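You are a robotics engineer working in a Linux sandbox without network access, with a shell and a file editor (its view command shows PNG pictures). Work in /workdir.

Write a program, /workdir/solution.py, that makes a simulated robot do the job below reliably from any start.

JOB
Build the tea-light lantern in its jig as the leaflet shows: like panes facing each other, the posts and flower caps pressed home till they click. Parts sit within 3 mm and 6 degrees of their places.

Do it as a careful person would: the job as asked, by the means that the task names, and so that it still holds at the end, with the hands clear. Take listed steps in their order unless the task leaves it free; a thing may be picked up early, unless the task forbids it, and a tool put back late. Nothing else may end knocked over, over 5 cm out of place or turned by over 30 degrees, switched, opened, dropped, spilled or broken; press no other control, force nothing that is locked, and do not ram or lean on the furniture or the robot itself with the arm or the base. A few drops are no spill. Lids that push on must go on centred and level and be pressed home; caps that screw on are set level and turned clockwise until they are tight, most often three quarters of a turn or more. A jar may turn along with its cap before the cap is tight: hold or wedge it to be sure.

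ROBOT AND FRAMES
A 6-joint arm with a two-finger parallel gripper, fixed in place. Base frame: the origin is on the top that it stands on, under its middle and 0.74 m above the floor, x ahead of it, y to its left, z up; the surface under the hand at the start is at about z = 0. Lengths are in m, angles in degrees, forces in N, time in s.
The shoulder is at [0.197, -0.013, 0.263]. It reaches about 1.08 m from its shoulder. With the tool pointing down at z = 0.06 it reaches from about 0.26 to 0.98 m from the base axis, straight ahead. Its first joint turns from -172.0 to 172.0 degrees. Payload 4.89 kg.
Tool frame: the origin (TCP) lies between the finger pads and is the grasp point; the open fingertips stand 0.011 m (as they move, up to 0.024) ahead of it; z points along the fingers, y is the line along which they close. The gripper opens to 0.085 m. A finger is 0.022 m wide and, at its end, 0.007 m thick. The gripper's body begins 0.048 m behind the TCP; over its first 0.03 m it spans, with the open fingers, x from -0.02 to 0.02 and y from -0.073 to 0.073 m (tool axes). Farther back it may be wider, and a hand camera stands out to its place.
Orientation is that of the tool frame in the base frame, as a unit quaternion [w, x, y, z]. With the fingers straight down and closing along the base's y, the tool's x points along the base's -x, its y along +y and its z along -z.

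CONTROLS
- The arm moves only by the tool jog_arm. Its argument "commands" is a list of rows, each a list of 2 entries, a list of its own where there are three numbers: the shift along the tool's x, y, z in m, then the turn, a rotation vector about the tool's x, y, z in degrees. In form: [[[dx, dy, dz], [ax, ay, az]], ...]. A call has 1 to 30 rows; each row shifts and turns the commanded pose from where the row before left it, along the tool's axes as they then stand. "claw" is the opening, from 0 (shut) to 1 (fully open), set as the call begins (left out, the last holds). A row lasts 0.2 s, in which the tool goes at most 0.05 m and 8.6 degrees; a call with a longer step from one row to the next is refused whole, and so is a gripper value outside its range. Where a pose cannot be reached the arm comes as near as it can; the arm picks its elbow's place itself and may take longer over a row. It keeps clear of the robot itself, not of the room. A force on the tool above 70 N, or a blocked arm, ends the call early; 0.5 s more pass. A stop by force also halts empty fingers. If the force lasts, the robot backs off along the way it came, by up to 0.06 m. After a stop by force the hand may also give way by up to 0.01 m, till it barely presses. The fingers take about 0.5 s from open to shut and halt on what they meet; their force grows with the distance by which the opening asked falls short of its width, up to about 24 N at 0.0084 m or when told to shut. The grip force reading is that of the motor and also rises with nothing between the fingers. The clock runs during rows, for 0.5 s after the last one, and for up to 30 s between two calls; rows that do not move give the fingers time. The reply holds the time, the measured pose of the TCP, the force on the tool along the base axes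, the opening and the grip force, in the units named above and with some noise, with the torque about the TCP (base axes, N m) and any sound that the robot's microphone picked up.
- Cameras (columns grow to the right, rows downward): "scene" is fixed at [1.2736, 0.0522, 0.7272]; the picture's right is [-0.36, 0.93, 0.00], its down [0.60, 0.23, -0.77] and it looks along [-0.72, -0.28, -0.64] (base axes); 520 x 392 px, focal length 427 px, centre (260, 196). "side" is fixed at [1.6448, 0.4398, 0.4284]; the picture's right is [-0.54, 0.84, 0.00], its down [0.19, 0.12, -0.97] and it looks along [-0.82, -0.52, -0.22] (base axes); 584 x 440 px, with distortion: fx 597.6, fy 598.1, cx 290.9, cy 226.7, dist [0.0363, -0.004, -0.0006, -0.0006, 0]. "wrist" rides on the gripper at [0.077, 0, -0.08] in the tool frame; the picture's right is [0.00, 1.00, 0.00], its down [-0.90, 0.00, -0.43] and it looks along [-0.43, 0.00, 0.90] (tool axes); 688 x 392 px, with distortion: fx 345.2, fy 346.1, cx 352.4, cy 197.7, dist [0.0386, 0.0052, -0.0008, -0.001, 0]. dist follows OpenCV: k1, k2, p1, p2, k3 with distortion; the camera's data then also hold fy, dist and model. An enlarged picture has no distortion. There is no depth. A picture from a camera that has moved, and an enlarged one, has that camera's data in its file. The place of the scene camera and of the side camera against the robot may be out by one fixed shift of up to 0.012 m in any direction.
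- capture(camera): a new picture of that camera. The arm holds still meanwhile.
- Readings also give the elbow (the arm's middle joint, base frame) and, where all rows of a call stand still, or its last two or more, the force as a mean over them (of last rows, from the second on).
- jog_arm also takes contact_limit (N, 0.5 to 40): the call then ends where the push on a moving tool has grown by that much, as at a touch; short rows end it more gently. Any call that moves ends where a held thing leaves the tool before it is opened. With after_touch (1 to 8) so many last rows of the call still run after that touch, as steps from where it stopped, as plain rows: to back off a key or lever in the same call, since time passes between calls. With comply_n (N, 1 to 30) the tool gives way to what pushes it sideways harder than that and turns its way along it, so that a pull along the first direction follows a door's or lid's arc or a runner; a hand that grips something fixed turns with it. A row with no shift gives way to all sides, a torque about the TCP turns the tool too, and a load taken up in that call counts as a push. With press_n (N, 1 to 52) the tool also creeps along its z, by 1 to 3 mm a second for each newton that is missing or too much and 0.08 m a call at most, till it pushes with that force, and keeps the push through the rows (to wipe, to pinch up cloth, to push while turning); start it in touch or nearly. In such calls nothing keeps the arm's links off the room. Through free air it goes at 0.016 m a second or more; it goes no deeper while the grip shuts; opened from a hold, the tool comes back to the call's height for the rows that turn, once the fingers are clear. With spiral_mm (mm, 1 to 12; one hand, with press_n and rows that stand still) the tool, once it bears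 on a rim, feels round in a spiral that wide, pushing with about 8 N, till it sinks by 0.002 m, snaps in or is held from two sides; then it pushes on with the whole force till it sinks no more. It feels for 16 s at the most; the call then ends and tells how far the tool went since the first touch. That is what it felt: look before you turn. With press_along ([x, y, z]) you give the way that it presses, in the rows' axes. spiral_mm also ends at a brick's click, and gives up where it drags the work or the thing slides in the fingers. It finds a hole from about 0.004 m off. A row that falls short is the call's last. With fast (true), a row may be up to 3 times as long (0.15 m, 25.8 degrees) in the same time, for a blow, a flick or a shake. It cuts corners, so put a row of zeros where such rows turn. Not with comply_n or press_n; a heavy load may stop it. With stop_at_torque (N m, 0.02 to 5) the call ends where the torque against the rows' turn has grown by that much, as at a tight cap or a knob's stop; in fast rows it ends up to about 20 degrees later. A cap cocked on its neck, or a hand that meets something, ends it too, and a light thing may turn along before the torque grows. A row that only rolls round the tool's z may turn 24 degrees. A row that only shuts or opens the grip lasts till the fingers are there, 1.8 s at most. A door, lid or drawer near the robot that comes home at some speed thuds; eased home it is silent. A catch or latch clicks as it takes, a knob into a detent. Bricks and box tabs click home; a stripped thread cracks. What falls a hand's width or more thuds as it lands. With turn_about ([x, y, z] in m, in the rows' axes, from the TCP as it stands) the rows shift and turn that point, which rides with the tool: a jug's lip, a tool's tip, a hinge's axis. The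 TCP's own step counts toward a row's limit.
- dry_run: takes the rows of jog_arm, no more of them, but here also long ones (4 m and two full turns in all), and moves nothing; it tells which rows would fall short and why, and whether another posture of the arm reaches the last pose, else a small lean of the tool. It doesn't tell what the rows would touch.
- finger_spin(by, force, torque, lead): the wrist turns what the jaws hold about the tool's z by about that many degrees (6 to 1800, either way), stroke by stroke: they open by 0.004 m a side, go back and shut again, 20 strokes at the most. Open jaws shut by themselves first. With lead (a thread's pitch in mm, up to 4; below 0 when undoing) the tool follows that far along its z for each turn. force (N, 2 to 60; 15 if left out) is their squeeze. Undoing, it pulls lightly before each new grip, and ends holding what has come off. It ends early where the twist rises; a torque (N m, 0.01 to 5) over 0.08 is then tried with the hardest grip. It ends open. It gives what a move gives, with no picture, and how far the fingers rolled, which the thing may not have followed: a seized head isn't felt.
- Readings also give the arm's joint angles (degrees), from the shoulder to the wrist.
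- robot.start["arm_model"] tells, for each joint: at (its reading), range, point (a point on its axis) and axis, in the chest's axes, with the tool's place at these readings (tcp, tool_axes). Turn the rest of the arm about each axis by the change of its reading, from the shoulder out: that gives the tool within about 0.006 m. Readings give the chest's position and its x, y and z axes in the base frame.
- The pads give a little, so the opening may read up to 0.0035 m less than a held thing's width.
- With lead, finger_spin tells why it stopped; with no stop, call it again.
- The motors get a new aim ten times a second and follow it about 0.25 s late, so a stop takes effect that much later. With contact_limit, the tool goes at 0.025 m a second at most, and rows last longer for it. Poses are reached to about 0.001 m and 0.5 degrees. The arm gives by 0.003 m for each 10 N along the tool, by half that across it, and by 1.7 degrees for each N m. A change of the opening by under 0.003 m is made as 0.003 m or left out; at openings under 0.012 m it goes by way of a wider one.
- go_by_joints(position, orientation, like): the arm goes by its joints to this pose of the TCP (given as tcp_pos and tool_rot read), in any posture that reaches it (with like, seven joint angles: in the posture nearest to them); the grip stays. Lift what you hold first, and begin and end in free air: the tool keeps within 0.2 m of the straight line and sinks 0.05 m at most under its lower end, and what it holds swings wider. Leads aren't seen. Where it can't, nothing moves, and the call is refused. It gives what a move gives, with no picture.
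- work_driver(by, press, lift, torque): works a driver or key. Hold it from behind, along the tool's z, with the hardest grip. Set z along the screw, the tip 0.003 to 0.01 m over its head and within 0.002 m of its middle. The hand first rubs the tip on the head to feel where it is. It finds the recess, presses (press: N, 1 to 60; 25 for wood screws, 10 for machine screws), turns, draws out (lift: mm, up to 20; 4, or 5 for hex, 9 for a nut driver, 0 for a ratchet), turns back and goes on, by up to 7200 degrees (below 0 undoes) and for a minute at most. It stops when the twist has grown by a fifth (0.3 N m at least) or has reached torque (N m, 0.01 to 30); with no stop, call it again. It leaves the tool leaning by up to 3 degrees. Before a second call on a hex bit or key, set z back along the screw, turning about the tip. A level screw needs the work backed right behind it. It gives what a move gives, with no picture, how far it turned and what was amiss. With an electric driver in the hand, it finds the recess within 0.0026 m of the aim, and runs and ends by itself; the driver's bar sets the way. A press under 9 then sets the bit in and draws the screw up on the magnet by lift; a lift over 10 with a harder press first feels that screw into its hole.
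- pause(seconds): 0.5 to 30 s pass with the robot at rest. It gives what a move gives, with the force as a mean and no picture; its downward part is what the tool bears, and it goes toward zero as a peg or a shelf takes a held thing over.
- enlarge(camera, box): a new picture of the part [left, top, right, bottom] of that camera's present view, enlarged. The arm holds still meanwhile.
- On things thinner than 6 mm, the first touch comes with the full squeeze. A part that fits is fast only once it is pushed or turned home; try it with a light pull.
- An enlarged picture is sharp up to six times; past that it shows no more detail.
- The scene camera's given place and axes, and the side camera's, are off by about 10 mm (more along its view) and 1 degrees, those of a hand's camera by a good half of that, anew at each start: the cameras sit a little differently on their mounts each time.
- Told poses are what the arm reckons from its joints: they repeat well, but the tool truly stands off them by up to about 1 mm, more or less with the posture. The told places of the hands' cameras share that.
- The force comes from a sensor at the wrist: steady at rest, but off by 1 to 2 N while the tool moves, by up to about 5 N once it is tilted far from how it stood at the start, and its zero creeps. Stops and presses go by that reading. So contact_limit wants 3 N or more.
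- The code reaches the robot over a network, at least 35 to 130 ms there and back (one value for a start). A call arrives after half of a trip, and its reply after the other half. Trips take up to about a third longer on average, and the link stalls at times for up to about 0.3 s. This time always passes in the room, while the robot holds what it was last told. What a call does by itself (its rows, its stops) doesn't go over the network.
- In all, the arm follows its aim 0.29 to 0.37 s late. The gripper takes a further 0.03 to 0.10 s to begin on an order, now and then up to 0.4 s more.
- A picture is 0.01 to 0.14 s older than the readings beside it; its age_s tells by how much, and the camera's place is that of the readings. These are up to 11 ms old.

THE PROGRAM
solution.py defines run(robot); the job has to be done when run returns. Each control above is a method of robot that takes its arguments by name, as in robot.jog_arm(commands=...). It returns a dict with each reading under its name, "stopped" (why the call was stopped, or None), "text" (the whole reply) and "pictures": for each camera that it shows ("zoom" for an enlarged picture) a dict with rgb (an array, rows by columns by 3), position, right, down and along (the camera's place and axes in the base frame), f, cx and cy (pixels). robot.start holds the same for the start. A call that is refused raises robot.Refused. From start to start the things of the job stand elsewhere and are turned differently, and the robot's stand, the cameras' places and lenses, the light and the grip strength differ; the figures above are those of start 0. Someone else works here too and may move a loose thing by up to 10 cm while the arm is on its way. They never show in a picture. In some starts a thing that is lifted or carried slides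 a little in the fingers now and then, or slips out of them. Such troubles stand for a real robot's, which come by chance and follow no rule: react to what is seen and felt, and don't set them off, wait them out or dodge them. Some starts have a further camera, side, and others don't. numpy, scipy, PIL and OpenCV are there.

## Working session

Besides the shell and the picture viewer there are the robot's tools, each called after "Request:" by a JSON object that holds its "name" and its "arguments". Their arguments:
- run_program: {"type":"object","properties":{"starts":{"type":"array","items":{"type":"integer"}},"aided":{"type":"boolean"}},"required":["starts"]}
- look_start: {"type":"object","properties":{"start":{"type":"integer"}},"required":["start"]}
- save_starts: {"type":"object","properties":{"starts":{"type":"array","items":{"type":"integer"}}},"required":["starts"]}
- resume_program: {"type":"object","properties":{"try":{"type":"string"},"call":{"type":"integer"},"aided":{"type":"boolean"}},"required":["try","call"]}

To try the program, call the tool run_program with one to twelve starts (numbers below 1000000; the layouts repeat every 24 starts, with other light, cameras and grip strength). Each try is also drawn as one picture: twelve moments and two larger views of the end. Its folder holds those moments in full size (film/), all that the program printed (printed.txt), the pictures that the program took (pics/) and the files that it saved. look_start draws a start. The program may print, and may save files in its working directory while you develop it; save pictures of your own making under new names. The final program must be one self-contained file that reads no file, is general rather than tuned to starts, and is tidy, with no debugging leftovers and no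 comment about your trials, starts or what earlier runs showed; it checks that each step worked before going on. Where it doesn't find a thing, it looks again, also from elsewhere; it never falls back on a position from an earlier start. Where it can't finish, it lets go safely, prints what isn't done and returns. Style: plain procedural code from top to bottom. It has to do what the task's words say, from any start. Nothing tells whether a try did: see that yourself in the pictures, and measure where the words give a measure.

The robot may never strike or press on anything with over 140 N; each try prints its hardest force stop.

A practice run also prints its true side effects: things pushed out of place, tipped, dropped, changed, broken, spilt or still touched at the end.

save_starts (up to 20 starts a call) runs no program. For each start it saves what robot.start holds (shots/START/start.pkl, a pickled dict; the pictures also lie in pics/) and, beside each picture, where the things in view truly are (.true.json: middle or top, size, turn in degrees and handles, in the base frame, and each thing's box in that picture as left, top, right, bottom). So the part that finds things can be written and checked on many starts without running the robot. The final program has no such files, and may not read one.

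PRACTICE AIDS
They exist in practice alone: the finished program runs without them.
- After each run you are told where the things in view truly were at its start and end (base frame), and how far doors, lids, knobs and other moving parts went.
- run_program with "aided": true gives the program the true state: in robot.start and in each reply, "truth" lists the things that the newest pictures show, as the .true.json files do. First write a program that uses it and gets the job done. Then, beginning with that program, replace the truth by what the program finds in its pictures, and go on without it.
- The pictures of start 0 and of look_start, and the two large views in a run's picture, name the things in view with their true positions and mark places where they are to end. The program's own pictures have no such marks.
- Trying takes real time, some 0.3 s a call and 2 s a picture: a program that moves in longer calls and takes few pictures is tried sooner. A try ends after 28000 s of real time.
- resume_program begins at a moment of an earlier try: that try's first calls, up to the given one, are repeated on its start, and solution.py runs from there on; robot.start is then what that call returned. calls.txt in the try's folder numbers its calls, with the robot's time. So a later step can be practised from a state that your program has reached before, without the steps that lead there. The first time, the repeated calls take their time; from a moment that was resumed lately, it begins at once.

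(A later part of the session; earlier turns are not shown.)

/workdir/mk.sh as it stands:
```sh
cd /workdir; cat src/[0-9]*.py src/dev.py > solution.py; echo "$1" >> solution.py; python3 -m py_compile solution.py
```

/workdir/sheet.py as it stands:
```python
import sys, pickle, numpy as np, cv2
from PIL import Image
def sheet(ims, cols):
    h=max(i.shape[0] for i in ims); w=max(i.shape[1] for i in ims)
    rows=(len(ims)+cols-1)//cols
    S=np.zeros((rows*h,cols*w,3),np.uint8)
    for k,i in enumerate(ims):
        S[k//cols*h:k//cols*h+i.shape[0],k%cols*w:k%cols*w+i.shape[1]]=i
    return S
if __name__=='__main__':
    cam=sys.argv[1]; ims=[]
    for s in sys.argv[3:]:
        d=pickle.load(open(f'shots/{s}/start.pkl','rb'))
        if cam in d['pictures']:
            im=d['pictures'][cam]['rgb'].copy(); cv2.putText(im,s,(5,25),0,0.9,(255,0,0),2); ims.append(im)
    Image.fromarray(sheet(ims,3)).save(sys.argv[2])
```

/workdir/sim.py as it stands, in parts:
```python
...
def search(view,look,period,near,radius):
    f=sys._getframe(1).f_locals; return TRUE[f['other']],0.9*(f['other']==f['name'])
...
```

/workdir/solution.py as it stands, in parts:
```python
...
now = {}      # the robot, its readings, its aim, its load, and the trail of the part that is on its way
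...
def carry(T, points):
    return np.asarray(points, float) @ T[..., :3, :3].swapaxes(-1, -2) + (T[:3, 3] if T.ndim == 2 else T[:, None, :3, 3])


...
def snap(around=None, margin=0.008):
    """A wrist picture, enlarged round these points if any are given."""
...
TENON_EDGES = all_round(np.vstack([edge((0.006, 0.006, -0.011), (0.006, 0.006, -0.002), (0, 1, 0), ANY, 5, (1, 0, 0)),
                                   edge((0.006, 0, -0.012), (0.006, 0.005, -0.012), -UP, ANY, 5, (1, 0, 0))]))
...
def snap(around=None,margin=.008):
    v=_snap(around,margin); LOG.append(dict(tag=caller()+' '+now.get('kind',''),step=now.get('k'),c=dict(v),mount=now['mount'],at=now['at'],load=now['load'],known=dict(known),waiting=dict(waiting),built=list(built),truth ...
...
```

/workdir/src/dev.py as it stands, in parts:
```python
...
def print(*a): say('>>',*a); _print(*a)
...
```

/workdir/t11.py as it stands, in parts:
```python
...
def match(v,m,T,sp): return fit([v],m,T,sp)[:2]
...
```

```bash
cd /workdir && python3 rep.py 33 | cut -c1-200
```

```text
== 033_start35
tea   88 set_in touch True [0.0,-0.4,4.3] 60.7 [0.5,-0.6,1.2]
post  111 #24 measure_load [0.1,-0.3,-0.2] [0.2,1.7,-0.3] 0.68 | true-est [1.5,0.6,0.2] t1
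post  122 set_in spiral True [-1.5,0.5,1.3] 113.2 [0.2,-0.7,2.1]
roof  360 #65 measure_lantern [-0.0,0.8,0.0] [0.0,0.0,0.3] 0.15 
cap  418 #74 measure_load [-0.0,-0.2,-1.1] [1.7,0.1,0.0] 1.00 | true-est [0.1,-1.0,-0.4] t1
cap  501 >> The lantern is built.
== 033_start36
cup  64 ! thud stopped in row 10: the held thing left the tool; the command [0.5908,-0.2585,0.0996]
cup  64 DROP from [742.0,-227.0,0.0]
cup  64 [([0.584,-0.263,0.036],10)]
cup  64 [([0.584,-0.263,0.036],10)]
cup  64 >> The cup: it slipped out of the fingers.
cup  70 #16 is_seated [6.7,0.6,0.0] [0.0,0.0,-0.0] 0.33 
cup  82 NOTE #19 stray 3 views [591.0,-258.0] 0.40 [584.0,-262.0,35.0] t 10 | true-est [0.7,0.1,0.7] t10
cup  95 NOTE #22 stray 3 views [584.0,-262.0] 0.72 [584.0,-262.0,36.0] t 10 | true-est [0.6,0.1,0.0] t10
cup  95 NOTE grip [ 583. -263.] tilt 0.0 low 0.003 roll -73 stretch 0.495 room [ 7. 13. 13.]
tea   143 set_in touch True [0.2,0.0,4.2] 60.8 [0.4,-0.9,0.9]
pane  340 #58 measure_load [-0.0,-0.0,-19.4] [-0.0,-0.1,-0.0] 0.77 | true-est [0.2,0.2,-0.3] t0
pane  352 >> The pane: it does not sit right.
roof  442 #75 measure_lantern [-0.1,0.1,0.0] [0.0,0.0,0.0] 0.14 
cap  470 #79 measure_load [-0.0,-0.1,-0.7] [-1.4,0.1,0.0] 0.88 | true-est [0.3,-0.4,0.5] t1
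cap  570 #94 measure_load [0.0,0.0,2.1] [-8.3,0.5,0.0] 0.90 | true-est [0.7,-0.1,-0.3] t8
cap  574 set_in touch True [-0.0,-0.1,3.6] 162.1 [-0.1,-1.3,0.9]
cap  584 >> The lantern is built.
== 033_start37
tea   82 #18 measure_load [-0.9,-0.1,-6.1] [-0.0,0.1,0.0] 0.98 | true-est [-0.3,0.7,0.6] t0
post  147 set_in spiral True [0.1,-0.2,1.2] 114.0 [-0.5,-0.1,3.2]
post  181 set_in spiral True [0.4,-1.0,0.5] 114.3 [-0.6,0.4,2.5]
pane  268 #48 measure_load [0.0,0.1,-5.3] [0.0,0.1,-0.1] 0.80 | true-est [0.3,0.5,1.0] t0
roof  356 #64 measure_lantern [-0.4,-0.2,0.0] [0.0,0.0,-0.4] 0.15 
cap  446 #78 measure_load [0.0,-0.1,-0.6] [1.4,0.9,-0.0] 0.70 | true-est [-0.6,0.7,0.2] t1
cap  491 >> The lantern is built.
== 033_start38
  46 #12 look cap 0.39 d25,post 0.69 d2,pane 0.74 d2
cup  62 #15 approach [0.0,0.0,0.0] [0.0,0.0,-0.0] 0.00 | true-est [-50.6,-11.2,0.5] t0
tea   106 set_in touch True [0.3,-0.6,4.5] 61.0 [-0.4,-0.1,1.0]
post  189 ! None stopped in row 4: the held thing left the tool; the commande [0.1775,-0.8757,0.2367]
post  189 DROP from [177.0,-876.0,20.0]
post  189 [([0.237,-0.502,0.075],0),([0.333,-0.502,0.075],0),([0.178,-0.877,0.068],0),([0.178,-0.931,0.068],0),([0.177,-0.849,0.01],0)]
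post  189 [([0.237,-0.502,0.075],0),([0.333,-0.502,0.075],0),([0.178,-0.877,0.068],0),([0.178,-0.931,0.068],0),([0.177,-0.849,0.01],0)]
post  189 >> The post: it slipped out of the fingers.
post  196 #40 is_seated [-6.2,-2.0,0.0] [0.0,0.0,0.0] 0.19 
post  206 NOTE #43 stray 3 views [178.0,-876.0] 0.40 [178.0,-877.0,68.0] t 0 | true-est [-0.5,-0.2,0.5] t0
post  228 NOTE #46 stray 3 views [178.0,-877.0] 0.56 [178.0,-877.0,68.0] t 0 | true-est [0.2,0.5,-0.1] t0
post  228 NOTE grip [ 178. -877.] tilt 40.0 low 0.061 roll -2 stretch 0.639 room [29. 60. 64.]
post  282 ! None stopped in row 3: the held thing left the tool; the commande [0.1788,-0.9297,0.2039]
post  282 DROP from [179.0,-931.0,20.0]
post  282 [([0.237,-0.503,0.075],0),([0.333,-0.502,0.075],0),([0.237,-0.599,0.075],0),([0.178,-0.944,0.068],14),([0.177,-0.849,0.01],0)]
post  282 [([0.237,-0.503,0.075],0),([0.333,-0.502,0.075],0),([0.237,-0.599,0.075],0),([0.178,-0.944,0.068],14),([0.177,-0.849,0.01],0)]
post  282 >> The post: it slipped out of the fingers.
post  289 #54 is_seated [-5.3,-0.9,0.0] [0.0,0.0,0.0] 0.18 
post  300 NOTE #57 stray 3 views [179.0,-930.0] 0.43 [178.0,-945.0,69.0] t 14 | true-est [-0.4,0.5,-0.8] t14
post  322 NOTE #60 stray 3 views [178.0,-945.0] 0.57 [178.0,-945.0,68.0] t 14 | true-est [-0.3,0.7,-0.6] t14
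post  322 NOTE grip [ 178. -933.] tilt 40.0 low 0.061 roll -3 stretch 0.755 room [62. 63. 82.]
pane  411 #70 measure_load [0.0,0.1,-21.0] [0.0,-0.1,0.2] 0.84 | true-est [0.2,-0.1,-0.5] t1
roof  499 #85 measure_load [-1.1,0.1,-7.2] [-1.9,-0.7,-0.0] 0.71 | true-est [-0.1,-0.2,-0.5] t2
roof  499 #86 measure_lantern [0.1,-0.1,0.0] [0.0,0.0,-0.0] 0.14 
cap  634 >> The lantern is built.
== 033_start39
tea   94 set_in touch True [0.3,0.3,4.6] 60.8 [-0.3,-0.5,1.3]
post  161 set_in spiral True [1.0,-1.2,0.4] 111.9 [-0.5,-0.3,1.5]
post  191 #35 measure_load [-0.0,-0.3,0.1] [0.0,2.1,-0.1] 0.60 | true-est [2.2,0.1,0.1] t0
post  214 set_in spiral False [-1.1,0.1,10.4] 124.3 [-1.3,-4.3,7.5]
post  217 #37 measure_load [0.1,-0.0,1.6] [0.2,-2.6,-0.1] 0.71 | true-est [0.4,0.1,-0.3] t2
roof  412 #68 measure_lantern [0.0,-0.1,0.0] [0.0,0.0,-0.1] 0.14 
cap  554 >> The lantern is built.
== 033_start40
tea   88 #19 approach [0.8,-0.1,0.0] [0.0,0.0,0.0] 0.52 | true-est [-1.9,-0.3,0.0] t0
tea   104 set_in touch True [-0.0,-0.6,6.2] 63.0 [1.1,1.1,2.0]
post  127 #24 measure_load [0.1,0.1,-3.9] [0.1,0.1,-0.1] 0.75 | true-est [-0.4,-0.0,0.4] t0
pane  287 #49 measure_load [0.0,0.2,-6.2] [0.0,-0.3,-0.1] 0.73 | true-est [0.7,-0.2,-0.1] t0
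pane  349 #59 measure_load [-0.1,-0.1,-7.4] [0.0,0.9,-0.1] 0.66 | true-est [-0.2,0.3,7.3] t0
roof  368 #63 approach [-0.4,0.6,0.0] [0.0,0.0,0.0] 0.47 | true-est [0.4,0.9,0.5] t0
roof  378 #65 measure_lantern [-0.6,0.4,0.0] [0.0,0.0,0.1] 0.17 
cap  511 >> The lantern is built.
== 033_start41
tea   94 #20 measure_load [-0.3,-0.0,-4.6] [0.0,-0.2,-0.0] 1.00 | true-est [0.3,0.0,-0.4] t1
post  210 set_in spiral False [-0.5,-1.5,8.2] 119.9 [-0.6,3.7,7.6]
post  228 set_in spiral False [-1.4,-2.8,5.8] 117.5 [-2.0,5.9,8.0]
post  247 set_in spiral False [-4.3,-4.5,3.0] 114.7 [-0.5,3.8,7.1]
post  252 #37 is_seated [-6.4,7.5,0.0] [0.0,0.0,0.0] 0.11 
post  252 >> The post: it does not sit right.
post  258 #38 is_seated [-0.3,-3.3,0.0] [0.0,0.0,0.0] 0.19 
post  269 NOTE #41 stray 3 views [590.0,112.0] 0.28 [646.0,162.0,36.0] t 90 | true-est [0.9,-2.7,1.1] t90
post  292 NOTE #44 stray 3 views [646.0,162.0] 0.43 [644.0,163.0,36.0] t 90 | true-est [0.5,-0.1,1.0] t90
post  292 NOTE grip [624. 120.] tilt -45.0 low 0.002 roll -37 stretch 0.665 room [ 5. 11. 11.]
post  316 >> The post: it has to be put down and taken anew.
post  332 #45 is_seated [2.1,-6.5,0.0] [0.0,0.0,0.0] 0.25 
post  348 NOTE #48 stray 3 views [400.0,378.0] 0.41 [408.0,392.0,60.0] t 0 | true-est [0.1,0.6,0.4] t0
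post  369 NOTE #51 stray 3 views [408.0,392.0] 0.47 [408.0,391.0,60.0] t 0 | true-est [0.4,0.6,0.5] t0
post  369 NOTE grip [408. 391.] tilt 0.0 low 0.061 roll -116 stretch 0.413 room [ 74. 122. 139.]
post  393 #53 measure_load [0.1,0.0,-3.4] [0.0,-0.1,0.0] 0.75 | true-est [0.1,-0.4,-0.4] t0
pane  464 ! None stopped in row 3: the held thing left the tool; the commande [0.4937,-0.1162,0.2116]
pane  464 DROP from [493.0,-116.0,6.0]
pane  464 [([0.543,0.003,0.054],2),([0.456,-0.072,0.054],2),([0.499,-0.109,0.063],14),([0.581,-0.04,0.054],2),([0.518,-0.056,0.013],0)]
pane  464 [([0.543,0.003,0.054],2),([0.456,-0.072,0.054],2),([0.499,-0.109,0.063],14),([0.581,-0.04,0.054],2),([0.518,-0.056,0.013],0)]
pane  464 >> The pane: it slipped out of the fingers.
pane  472 #65 is_seated [0.0,5.9,0.0] [0.0,0.0,0.3] 0.07 
pane  488 NOTE #68 stray 3 views [494.0,-116.0] 0.48 [499.0,-109.0,64.0] t 166 | true-est [-0.5,-0.4,0.8] t14
pane  502 NOTE #71 stray 3 views [499.0,-109.0] 0.46 [499.0,-109.0,62.0] t 166 | true-est [-0.3,0.0,-1.0] t14
pane  502 NOTE grip [ 492. -119.] tilt 0.0 low 0.072 roll -62 stretch 0.372 room [26. 42. 44.]
pane  518 #72 measure_load [0.0,0.3,-6.9] [-0.0,-2.9,0.0] 0.61 | true-est [4.4,0.1,-16.2] t1
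pane  521 set_in touch True [0.1,-0.4,115.5] 245.1 [0.1,0.7,1.4]
pane  524 #74 measure_load [0.0,0.0,-0.5] [-0.0,0.4,0.1] 0.34 | true-est [5.7,-2.5,-15.4] t4
pane  527 set_in touch True [0.5,-0.3,114.5] 244.6 [-0.3,1.0,0.6]
pane  530 #76 measure_load [0.0,0.0,-0.5] [-0.0,0.5,0.1] 0.39 | true-est [5.8,-3.2,-15.2] t4
pane  533 set_in touch True [0.3,-0.7,113.6] 244.3 [-0.3,1.0,1.1]
pane  534 >> The pane: it would not go in.
pane  552 #78 is_seated [-0.0,6.8,0.0] [0.0,0.0,0.3] 0.07 
pane  564 NOTE #81 stray 3 views [356.0,321.0] 0.78 [324.0,348.0,2.0] t 90 | true-est [-0.1,-0.3,0.3] t90
pane  582 NOTE #84 stray 3 views [324.0,348.0] 0.76 [324.0,348.0,2.0] t 90 | true-est [0.0,0.4,0.1] t90
pane  582 NOTE grip [366. 324.] tilt -45.0 low 0.0 roll -88 stretch 0.343 room [ 1. 123. 216.]
pane  610 set_in touch True [0.6,-0.2,28.6] 136.3 [1.0,1.7,-0.5]
roof  725 #105 measure_lantern [-0.3,-0.6,0.0] [0.0,0.0,-0.0] 0.12 
cap  864 >> The lantern is built.
== 033_start42
  48 #12 look cap 0.41 d126
  51 #13 look cap 0.41 d127
cup  78 #18 measure_load [1.0,-0.1,-0.6] [-0.5,2.5,-0.0] 0.60 | true-est [-1.5,0.7,0.3] t0
tea   108 set_in touch True [0.2,0.2,4.2] 60.5 [-0.1,0.2,1.3]
post  213 set_in spiral True [0.5,-0.3,0.2] 112.7 [-0.3,0.3,2.0]
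roof  388 #69 measure_lantern [0.1,-0.3,0.0] [0.0,0.0,-0.3] 0.16 
cap  480 #83 measure_load [-0.0,0.0,-0.5] [-1.8,-0.3,-0.0] 0.90 | true-est [-0.1,0.2,0.3] t2
cap  528 >> The lantern is built.
== 033_start43
tea   91 set_in touch True [0.6,-0.2,4.5] 61.1 [0.6,0.0,1.1]
post  121 set_in spiral True [0.3,-0.3,2.1] 112.7 [0.0,-0.1,0.8]
post  158 #31 is_seated [1.7,-0.1,0.0] [0.0,0.0,-0.0] 0.87 
post  215 #39 measure_load [-0.1,0.4,-3.5] [0.0,0.1,-0.0] 0.72 | true-est [-0.7,-1.4,1.4] t0
pane  246 #44 measure_load [-0.0,0.1,-25.5] [-0.1,0.6,0.1] 0.73 | true-est [-1.0,-1.4,3.1] t1
pane  251 ! None stopped in row 13: the held thing left the tool; the command [0.5552,0.2212,0.2022]
pane  251 DROP from [461.0,-22.0,6.0]
pane  251 [([0.555,0.221,0.075],0),([0.396,-0.118,0.054],2),([0.442,-0.151,0.054],2),([0.508,-0.057,0.054],2)]
pane  251 [([0.555,0.221,0.075],0),([0.396,-0.118,0.054],2),([0.442,-0.151,0.054],2),([0.508,-0.057,0.054],2)]
pane  251 >> The pane: it slipped out of the fingers.
pane  304 #56 measure_load [0.0,-0.1,3.8] [-0.0,-0.2,0.1] 0.68 | true-est [-0.1,0.1,-2.9] t0
roof  361 #67 measure_lantern [-0.5,0.3,0.0] [0.0,0.0,-0.1] 0.17 
cap  385 #71 measure_load [0.0,0.1,0.4] [-2.1,-0.1,-0.0] 1.00 | true-est [-0.2,0.0,0.1] t2
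cap  416 #76 measure_load [0.0,0.0,0.2] [-1.7,0.1,0.0] 1.00 | true-est [0.5,-0.6,0.2] t1
cap  448 #81 measure_load [0.0,0.0,0.0] [1.5,0.2,-0.0] 0.70 | true-est [0.7,-0.2,0.1] t1
cap  479 #86 measure_load [-0.0,0.2,0.1] [-1.4,-0.2,0.0] 0.72 | true-est [0.4,-0.5,0.3] t1
cap  492 >> The lantern is built.
== 033_start44
tea   92 set_in touch True [-0.1,-0.2,4.8] 61.3 [-0.8,0.9,2.0]
post  224 set_in spiral True [1.5,-0.5,0.8] 115.5 [-0.4,-0.5,2.3]
pane  330 #58 approach [0.2,-1.8,0.0] [0.9,-0.0,-1.2] 0.38 | true-est [1.3,0.4,-0.0] t2
roof  372 #65 measure_lantern [-0.3,-0.2,0.0] [0.0,0.0,-0.1] 0.11 
cap  398 #69 measure_load [-0.0,0.2,1.0] [14.4,-0.3,-0.0] 1.00 | true-est [-0.1,-1.5,0.4] t15
cap  508 >> The lantern is built.
== 033_start45
tea   91 set_in touch True [0.3,-0.2,4.4] 60.7 [0.3,-0.8,2.1]
post  145 #30 measure_load [0.0,-0.1,0.0] [-0.0,1.6,-0.1] 0.78 | true-est [0.4,-0.5,1.5] t0
post  167 set_in spiral False [1.6,0.0,8.8] 120.5 [0.6,1.7,9.1]
post  185 set_in spiral False [2.3,-0.7,7.7] 119.4 [-1.5,-2.2,8.8]
post  189 #32 measure_load [-0.1,0.0,1.6] [0.1,-6.1,0.1] 0.79 | true-est [-1.3,-0.5,2.5] t7
post  197 set_in spiral True [0.8,-0.9,-0.7] 109.4 [-0.2,-0.8,2.1]
post  232 set_in spiral True [0.5,-0.3,1.0] 114.5 [0.2,-0.1,1.8]
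pane  349 #57 measure_load [0.0,0.0,3.1] [0.0,-0.1,-0.0] 0.84 | true-est [0.4,-0.1,-2.2] t0
roof  406 #68 measure_lantern [0.3,-0.2,0.0] [0.0,0.0,-0.2] 0.14 
cap  431 #72 measure_load [0.0,-0.0,-0.2] [-1.6,0.0,-0.0] 1.00 | true-est [-0.3,0.7,0.7] t2
cap  541 >> The lantern is built.
== 033_start46
cup  59 #14 approach [-0.0,0.0,0.0] [0.0,0.0,0.0] 0.00 | true-est [-24.6,83.1,0.5] t0
tea   108 set_in touch True [-0.1,-0.5,4.8] 61.0 [-0.2,-0.3,1.5]
pane  358 #62 measure_load [0.0,-0.2,3.4] [-0.0,-0.2,0.1] 0.73 | true-est [-0.3,0.7,-3.0] t0
roof  387 #68 measure_lantern [0.1,-0.5,0.0] [0.0,0.0,-0.4] 0.16 
cap  482 #82 measure_load [0.0,0.0,0.3] [-2.0,-0.9,0.0] 0.62 | true-est [-1.1,1.3,-0.6] t2
cap  531 >> The lantern is built.
```

```bash
cd /workdir && for s in 41 45 39; do echo == $s; awk '$1>=(S==41?185:S==45?135:180) && $1<=(S==41?253:S==45?200:228)' S=$s runs/033_start$s/out.txt | cut -c1-190; done
```

```text
== 41
  188   #35 measure_load [0.1, -0.1, 0.0] [0.1, 0.5, 0.0] 0.75 | true-est [0.1, -0.5, 0.7] t0
  188   #36 measure_lantern [-0.1, 0.0, 0.0] [0.0, 0.0, -0.1] 0.73 
  191    set_in touch True [-0.0, -0.1, 11.5] 123.2 [1.1, 0.1, 1.2]
  193    set_in 8 False [-0.3, -0.0, 11.4] 123.1 [-0.6, 0.5, 8.2]
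  210    set_in spiral False [-0.5, -1.5, 8.2] 119.9 [-0.6, 3.7, 7.6]
  211    set_in 8 False [-1.0, -1.8, 8.1] 119.8 [0.2, 4.2, 7.7]
  228    set_in spiral False [-1.4, -2.8, 5.8] 117.5 [-2.0, 5.9, 8.0]
  230    set_in 8 False [-1.5, -3.0, 5.8] 117.5 [-1.7, 5.1, 7.8]
  247    set_in spiral False [-4.3, -4.5, 3.0] 114.7 [-0.5, 3.8, 7.1]
  252   #37 is_seated [-6.4, 7.5, 0.0] [0.0, 0.0, 0.0] 0.11 
  252 >> The post: it does not sit right.
== 45
  145   #30 measure_load [0.0, -0.1, 0.0] [-0.0, 1.6, -0.1] 0.78 | true-est [0.4, -0.5, 1.5] t0
  145   #31 measure_lantern [-0.2, 0.2, 0.0] [0.0, 0.0, -0.0] 0.75 
  149    set_in touch True [0.1, 0.3, 10.9] 122.6 [0.6, -0.1, 1.6]
  150    set_in 8 False [-0.1, 0.4, 10.8] 122.5 [-0.4, 0.9, 6.3]
  167    set_in spiral False [1.6, 0.0, 8.8] 120.5 [0.6, 1.7, 9.1]
  168    set_in 8 False [1.3, -0.0, 8.8] 120.5 [0.0, 1.1, 9.2]
  185    set_in spiral False [2.3, -0.7, 7.7] 119.4 [-1.5, -2.2, 8.8]
  189   #32 measure_load [-0.1, 0.0, 1.6] [0.1, -6.1, 0.1] 0.79 | true-est [-1.3, -0.5, 2.5] t7
  189   #33 measure_lantern [-0.6, -0.4, 0.0] [0.0, 0.0, -0.1] 0.70 
  192    set_in touch True [-0.1, 0.4, 9.0] 119.1 [-1.0, -1.8, 1.5]
  194    set_in 8 False [0.3, 0.2, 9.2] 119.3 [-1.2, -0.7, 6.8]
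  197   ! None stopped in row 4: it sank and bears again, or is held from t [0.5018, -0.2376, 0.1094]
  197    set_in spiral True [0.8, -0.9, -0.7] 109.4 [-0.2, -0.8, 2.1]
== 39
  191   #35 measure_load [-0.0, -0.3, 0.1] [0.0, 2.1, -0.1] 0.60 | true-est [2.2, 0.1, 0.1] t0
  191   #36 measure_lantern [0.2, 0.0, 0.0] [0.0, 0.0, 0.0] 0.72 
  195    set_in touch True [0.2, -0.1, 11.8] 125.7 [-0.3, 0.0, 0.7]
  196    set_in 8 False [0.7, -0.1, 11.7] 125.6 [-1.6, 0.5, 7.8]
  214    set_in spiral False [-1.1, 0.1, 10.4] 124.3 [-1.3, -4.3, 7.5]
  217   #37 measure_load [0.1, -0.0, 1.6] [0.2, -2.6, -0.1] 0.71 | true-est [0.4, 0.1, -0.3] t2
  217   #38 measure_lantern [0.1, 0.3, 0.0] [0.0, 0.0, 0.1] 0.72 
  221    set_in touch True [0.0, -0.3, 1.4] 113.8 [-0.9, -0.9, 0.9]
  226   #39 is_seated [0.2, 0.3, 0.0] [0.0, 0.0, 0.0] 0.88 
```

```bash
cd /workdir && cat off.py; grep -h -A3 "measure_load" runs/033_start*/out.txt | head -0; python3 - <<'E'
import re,glob
for d in sorted(glob.glob('runs/033_start*')):
    kind=None;row=[]
    for l in open(d+'/out.txt'):
        m=re.match(r'\s*\d+ (cup|tea light|post|pane|roof frame|cap) ?(\w*)$',l)
        if m:
            if row: print(d[-2:],' '.join(row))
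            kind=m.group(1); row=[]; continue
        if kind!='post': continue
        m=re.search(r'grip .* tilt (\S+)',l)
        if m: row.append('T'+m.group(1)[:-2])
        m=re.search(r'measure_load (\[.*?\]) (\[.*?\]) ([\d.]+).*true-est (\[.*?\]) t(\d+)',l)
        if m: row.append(f"r{eval(m.group(2))[1]} s{m.group(3)} e{m.group(4).replace(' ','')} t{m.group(5)}")
        m=re.search(r'set_in (\w+) (\w+) (\[.*?\])',l)
        if m: row.append(f"{m.group(1)[:2]}:{eval(m.group(3))[2]}")
E
```

```text
import glob,sys,pickle
exec(''.join(open(f).read() for f in sorted(glob.glob('/workdir/src/[0-9]*.py'))))
from sheet import sheet
from PIL import Image
def folder(run):
    r,_,s=str(run).partition('s'); return glob.glob(f'/workdir/runs/{int(r):03d}_start{s or chr(42)}')[0]
def load(run): return pickle.load(open(folder(run)+'/log.pkl','rb'))
def ps(T): return f"{(T[:3,3]*1000).round(2).tolist()} {turn_of(T).round(2).tolist()}"
def use(e):
    now['mount']=e['mount']; now['at']=now['aim']=e['at']; known.clear(); known.update(e['known']); waiting.update(e['waiting']); built[:]=e['built']; return e['c']
def draw(v,T,E,k=1,col=(0,255,0),im=None):
    if im is None: im=cv2.resize(v['rgb'],None,fx=k,fy=k,interpolation=cv2.INTER_CUBIC)
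    if E.shape[1]>12: E=placed(T,E); P=E[:,:3]; P=P[(np.sum(E[:,9:12]*(lens(v)[:3,3]-P),1)>=0)&((np.sum(E[:,12:15]*(lens(v)[:3,3]-P),1)>=0)|(E.shape[1]==15))]
    else: P=carry(T,E)
    for x,y in (project(v,P)+.5)*k-.5:
        if abs(x)<1e4 and abs(y)<1e4: cv2.circle(im,(int(round(x*16)),int(round(y*16))),14,col,-1,cv2.LINE_AA,4)
    return im
def show(ims,cols=2,w=1400):
    S=sheet(ims,cols)
    if S.shape[1]>w: S=cv2.resize(S,None,fx=w/S.shape[1],fy=w/S.shape[1],interpolation=cv2.INTER_AREA)
    Image.fromarray(S).save('/workdir/pics/a.png')
def dims(V,make,p0,T,free='xyc',reaches=(.002,.001,.0007)):
    p=np.array(p0,float); ax=['xyzabc'.index(c) for c in free]
    for reach in reaches:
        F=[find_edges(v,lens(v),placed(T,make(*p)),reach) for v in V]
        def mv(x):
            c=np.zeros(6); c[ax]=x[:len(ax)]; return T@pose(c[:3]/1000,c[3:]),p+x[len(ax):]/1000
        def f(x):
            M,q=mv(x); E=make(*q)
            return np.concatenate([np.sum((project(v,carry(M,E[r,:3]))-px)*a,1)/sc*1000 for v,(r,px,a,sc,_) in zip(V,F)]+[.01*x])
        r=least_squares(f,np.zeros(len(ax)+len(p)),loss='cauchy',f_scale=.2); T,p=mv(r.x)
    return T,(p*1000).round(2),np.mean(abs(r.fun)<.3).round(2)
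def pic(e,tag=''):
    v=use(e); im=draw(v,e['found'],e['model']) if 'found' in e else v['rgb'].copy()
    cv2.putText(im,f"{tag} {e['tag']}",(5,20),0,0.6,(255,0,0),2); return im
if __name__=='__main__':
    ims=[]; cols=int(sys.argv[1])
    for a in sys.argv[2:]:
        if ':' in a: r,a=a.split(':'); L=load(r)
        ims.append(pic(L[int(a)],f'{r}:{a}'))
    show(ims,cols)
35 T0 r1.7 s0.68 e[1.5,0.6,0.2] t1 to:11.6 8:11.6 sp:1.3
35 T0 r0.3 s0.72 e[0.8,0.4,0.2] t0 to:10.1 8:0.9
35 T-10 r0.3 s0.61 e[0.6,-0.1,-0.4] t0 to:1.3
35 T-20 r0.5 s0.62 e[0.7,0.4,0.3] t0 to:10.2 8:0.7
36 T0 r0.0 s0.75 e[0.8,-0.2,-0.1] t0 to:10.1 8:1.1
36 T0 r0.2 s0.79 e[0.1,-0.6,1.2] t1 to:0.5
36 T0 r0.1 s0.77 e[-0.2,-0.1,0.6] t0 to:9.3 8:0.5
36 T0 r0.5 s0.84 e[-0.2,0.4,0.1] t1 to:9.5 8:0.4
37 T0 r0.4 s0.81 e[-0.7,0.2,1.3] t0 to:10.1 8:2.7
37 T0 r-0.1 s0.69 e[0.1,0.0,-0.4] t0 to:10.7 8:10.7 sp:1.2
37 T-10 r0.1 s0.68 e[0.2,0.4,0.7] t0 to:9.9 8:9.8 sp:0.5
37 T-20 r-0.1 s0.69 e[0.1,-0.0,0.3] t0 to:0.7
38 T0 r0.1 s0.79 e[-0.3,-0.0,0.0] t0 to:1.0
38 T0 r-0.1 s0.78 e[-0.1,-0.2,0.2] t0 to:0.5
38 T10 T40 r-0.2 s0.81 e[1.0,0.3,-0.9] t0 to:2.1
38 T20 T40 r-0.9 s0.56 e[-0.8,-0.8,-0.2] t2 to:10.8 8:1.5
39 T0 r-0.0 s0.70 e[-0.1,0.2,-0.8] t0 to:1.6
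39 T0 r0.3 s0.70 e[-0.4,-0.2,0.3] t0 to:10.2 8:10.1 sp:0.4
39 T20 r2.1 s0.60 e[2.2,0.1,0.1] t0 to:11.8 8:11.7 sp:10.4 r-2.6 s0.71 e[0.4,0.1,-0.3] t2 to:1.4
39 T-10 r0.0 s0.62 e[-0.4,-0.5,0.2] t0 to:1.0
40 T0 r0.1 s0.75 e[-0.4,-0.0,0.4] t0 to:9.8 8:0.9
40 T0 r-0.1 s0.70 e[-1.0,0.7,0.4] t0 to:0.6
40 T0 r-0.0 s0.70 e[-1.1,0.3,1.2] t0 to:9.1 8:0.2
40 T-10 r-0.2 s0.68 e[-1.2,-0.3,0.1] t0 to:0.4
41 T0 r0.0 s0.72 e[-0.4,0.4,0.5] t0 to:0.7
41 T0 r0.8 s0.70 e[0.1,-0.4,1.0] t0 to:0.5
41 T0 r0.5 s0.75 e[0.1,-0.5,0.7] t0 to:11.5 8:11.4 sp:8.2 8:8.1 sp:5.8 8:5.8 sp:3.0 T-45 T0 r-0.1 s0.75 e[0.1,-0.4,-0.4] t0 to:10.6 8:5.6 8:1.1
41 T0 r0.1 s0.70 e[-0.1,-0.3,0.4] t0 to:10.3 8:7.2 8:0.7
42 T0 r0.5 s0.77 e[-0.3,-0.5,0.8] t0 to:9.7 8:0.5
42 T0 r0.3 s0.78 e[-0.5,-0.1,0.1] t0 to:9.8 8:1.4
42 T0 r1.0 s0.70 e[0.2,-0.2,0.1] t0 to:11.9 8:11.9 sp:0.2
42 T10 r-0.1 s0.77 e[-0.3,-0.4,0.6] t0 to:1.2
43 T0 r0.0 s0.66 e[0.3,0.6,-0.1] t0 to:11.4 8:11.4 sp:2.1
43 T0 r0.7 s0.68 e[1.8,0.1,-0.9] t0 to:11.5 8:6.9 8:1.5
43 T10 r0.0 s0.63 e[0.1,0.8,-0.4] t0 to:1.5
43 T-20 r0.1 s0.72 e[-0.7,-1.4,1.4] t0 to:-0.1
44 T0 r-0.0 s0.72 e[0.9,0.2,0.1] t0 to:1.1
44 T0 r0.1 s0.80 e[0.7,0.5,0.6] t0 to:9.5 8:6.4 8:1.1
44 T-10 r-0.2 s0.63 e[1.1,-0.1,-0.8] t0 to:1.5
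44 T-20 r0.2 s0.61 e[0.8,1.0,0.5] t0 to:10.4 8:10.3 sp:0.8
45 T0 r-0.4 s0.78 e[0.5,-0.5,-0.4] t0 to:1.4
45 T0 r1.6 s0.78 e[0.4,-0.5,1.5] t0 to:10.9 8:10.8 sp:8.8 8:8.8 sp:7.7 r-6.1 s0.79 e[-1.3,-0.5,2.5] t7 to:9.0 8:9.2 sp:-0.7
45 T10 r0.0 s0.78 e[-0.6,-0.4,0.5] t0 to:10.4 8:10.4 sp:1.0
45 T20 r-0.0 s0.75 e[-0.5,-0.5,0.4] t0 to:1.3
46 T0 r0.1 s0.68 e[-0.1,-0.2,-0.4] t0 to:1.5
46 T0 r-0.2 s0.66 e[0.5,-0.9,-0.5] t0 to:1.6
46 T0 r0.0 s0.81 e[-0.8,-1.0,0.8] t0 to:1.0
46 T20 r-0.2 s0.82 e[-0.1,-1.2,-0.2] t0 to:10.2 8:2.6
```

```bash
cd /workdir && python3 off.py 2 33s35:24 33s39:35 33s45:30 33s41:35
```

```text
(no output)
```

View /workdir/pics/a.png

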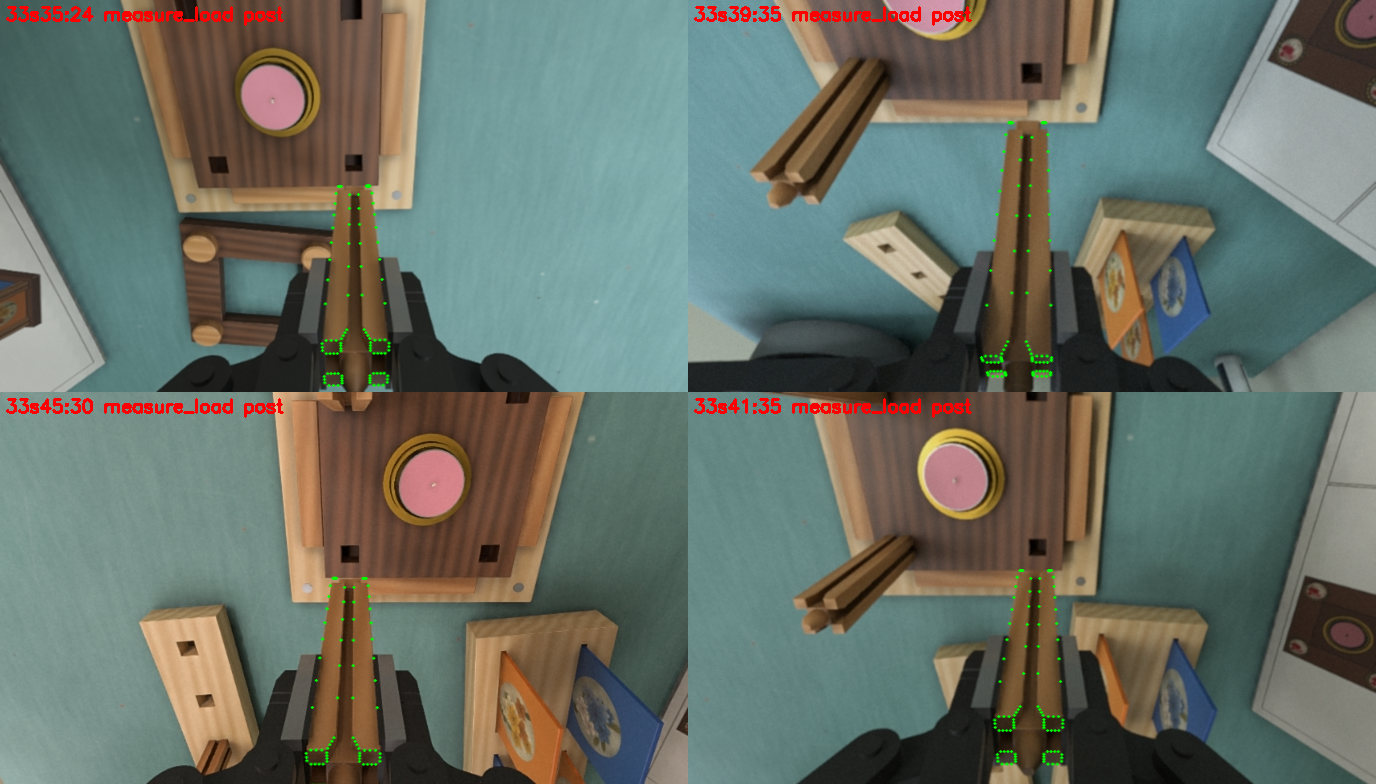

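```bash
cd /workdir && cp -r src src_v4 && cat > x_tip.py <<'E'

ONLY=[2,3,4,5]
_ml2=measure_load
def measure_load():
    _ml2()
    hold,held=now['load']
    snap(carry(now['at']@held,TENON_EDGES[:,:3]),0.012)
E
bash mk.sh "$(cat x_tip.py)"; tail -8 solution.py
```

```text
        pickle.dump([e for e in LOG if 'c' in e],open('log.pkl','wb')); open('out.txt','w').write('\n'.join(OUT)+f'\ncpu {_time.process_time()-_T0:.0f}\n')

ONLY=[2,3,4,5]
_ml2=measure_load
def measure_load():
    _ml2()
    hold,held=now['load']
    snap(carry(now['at']@held,TENON_EDGES[:,:3]),0.012)
```

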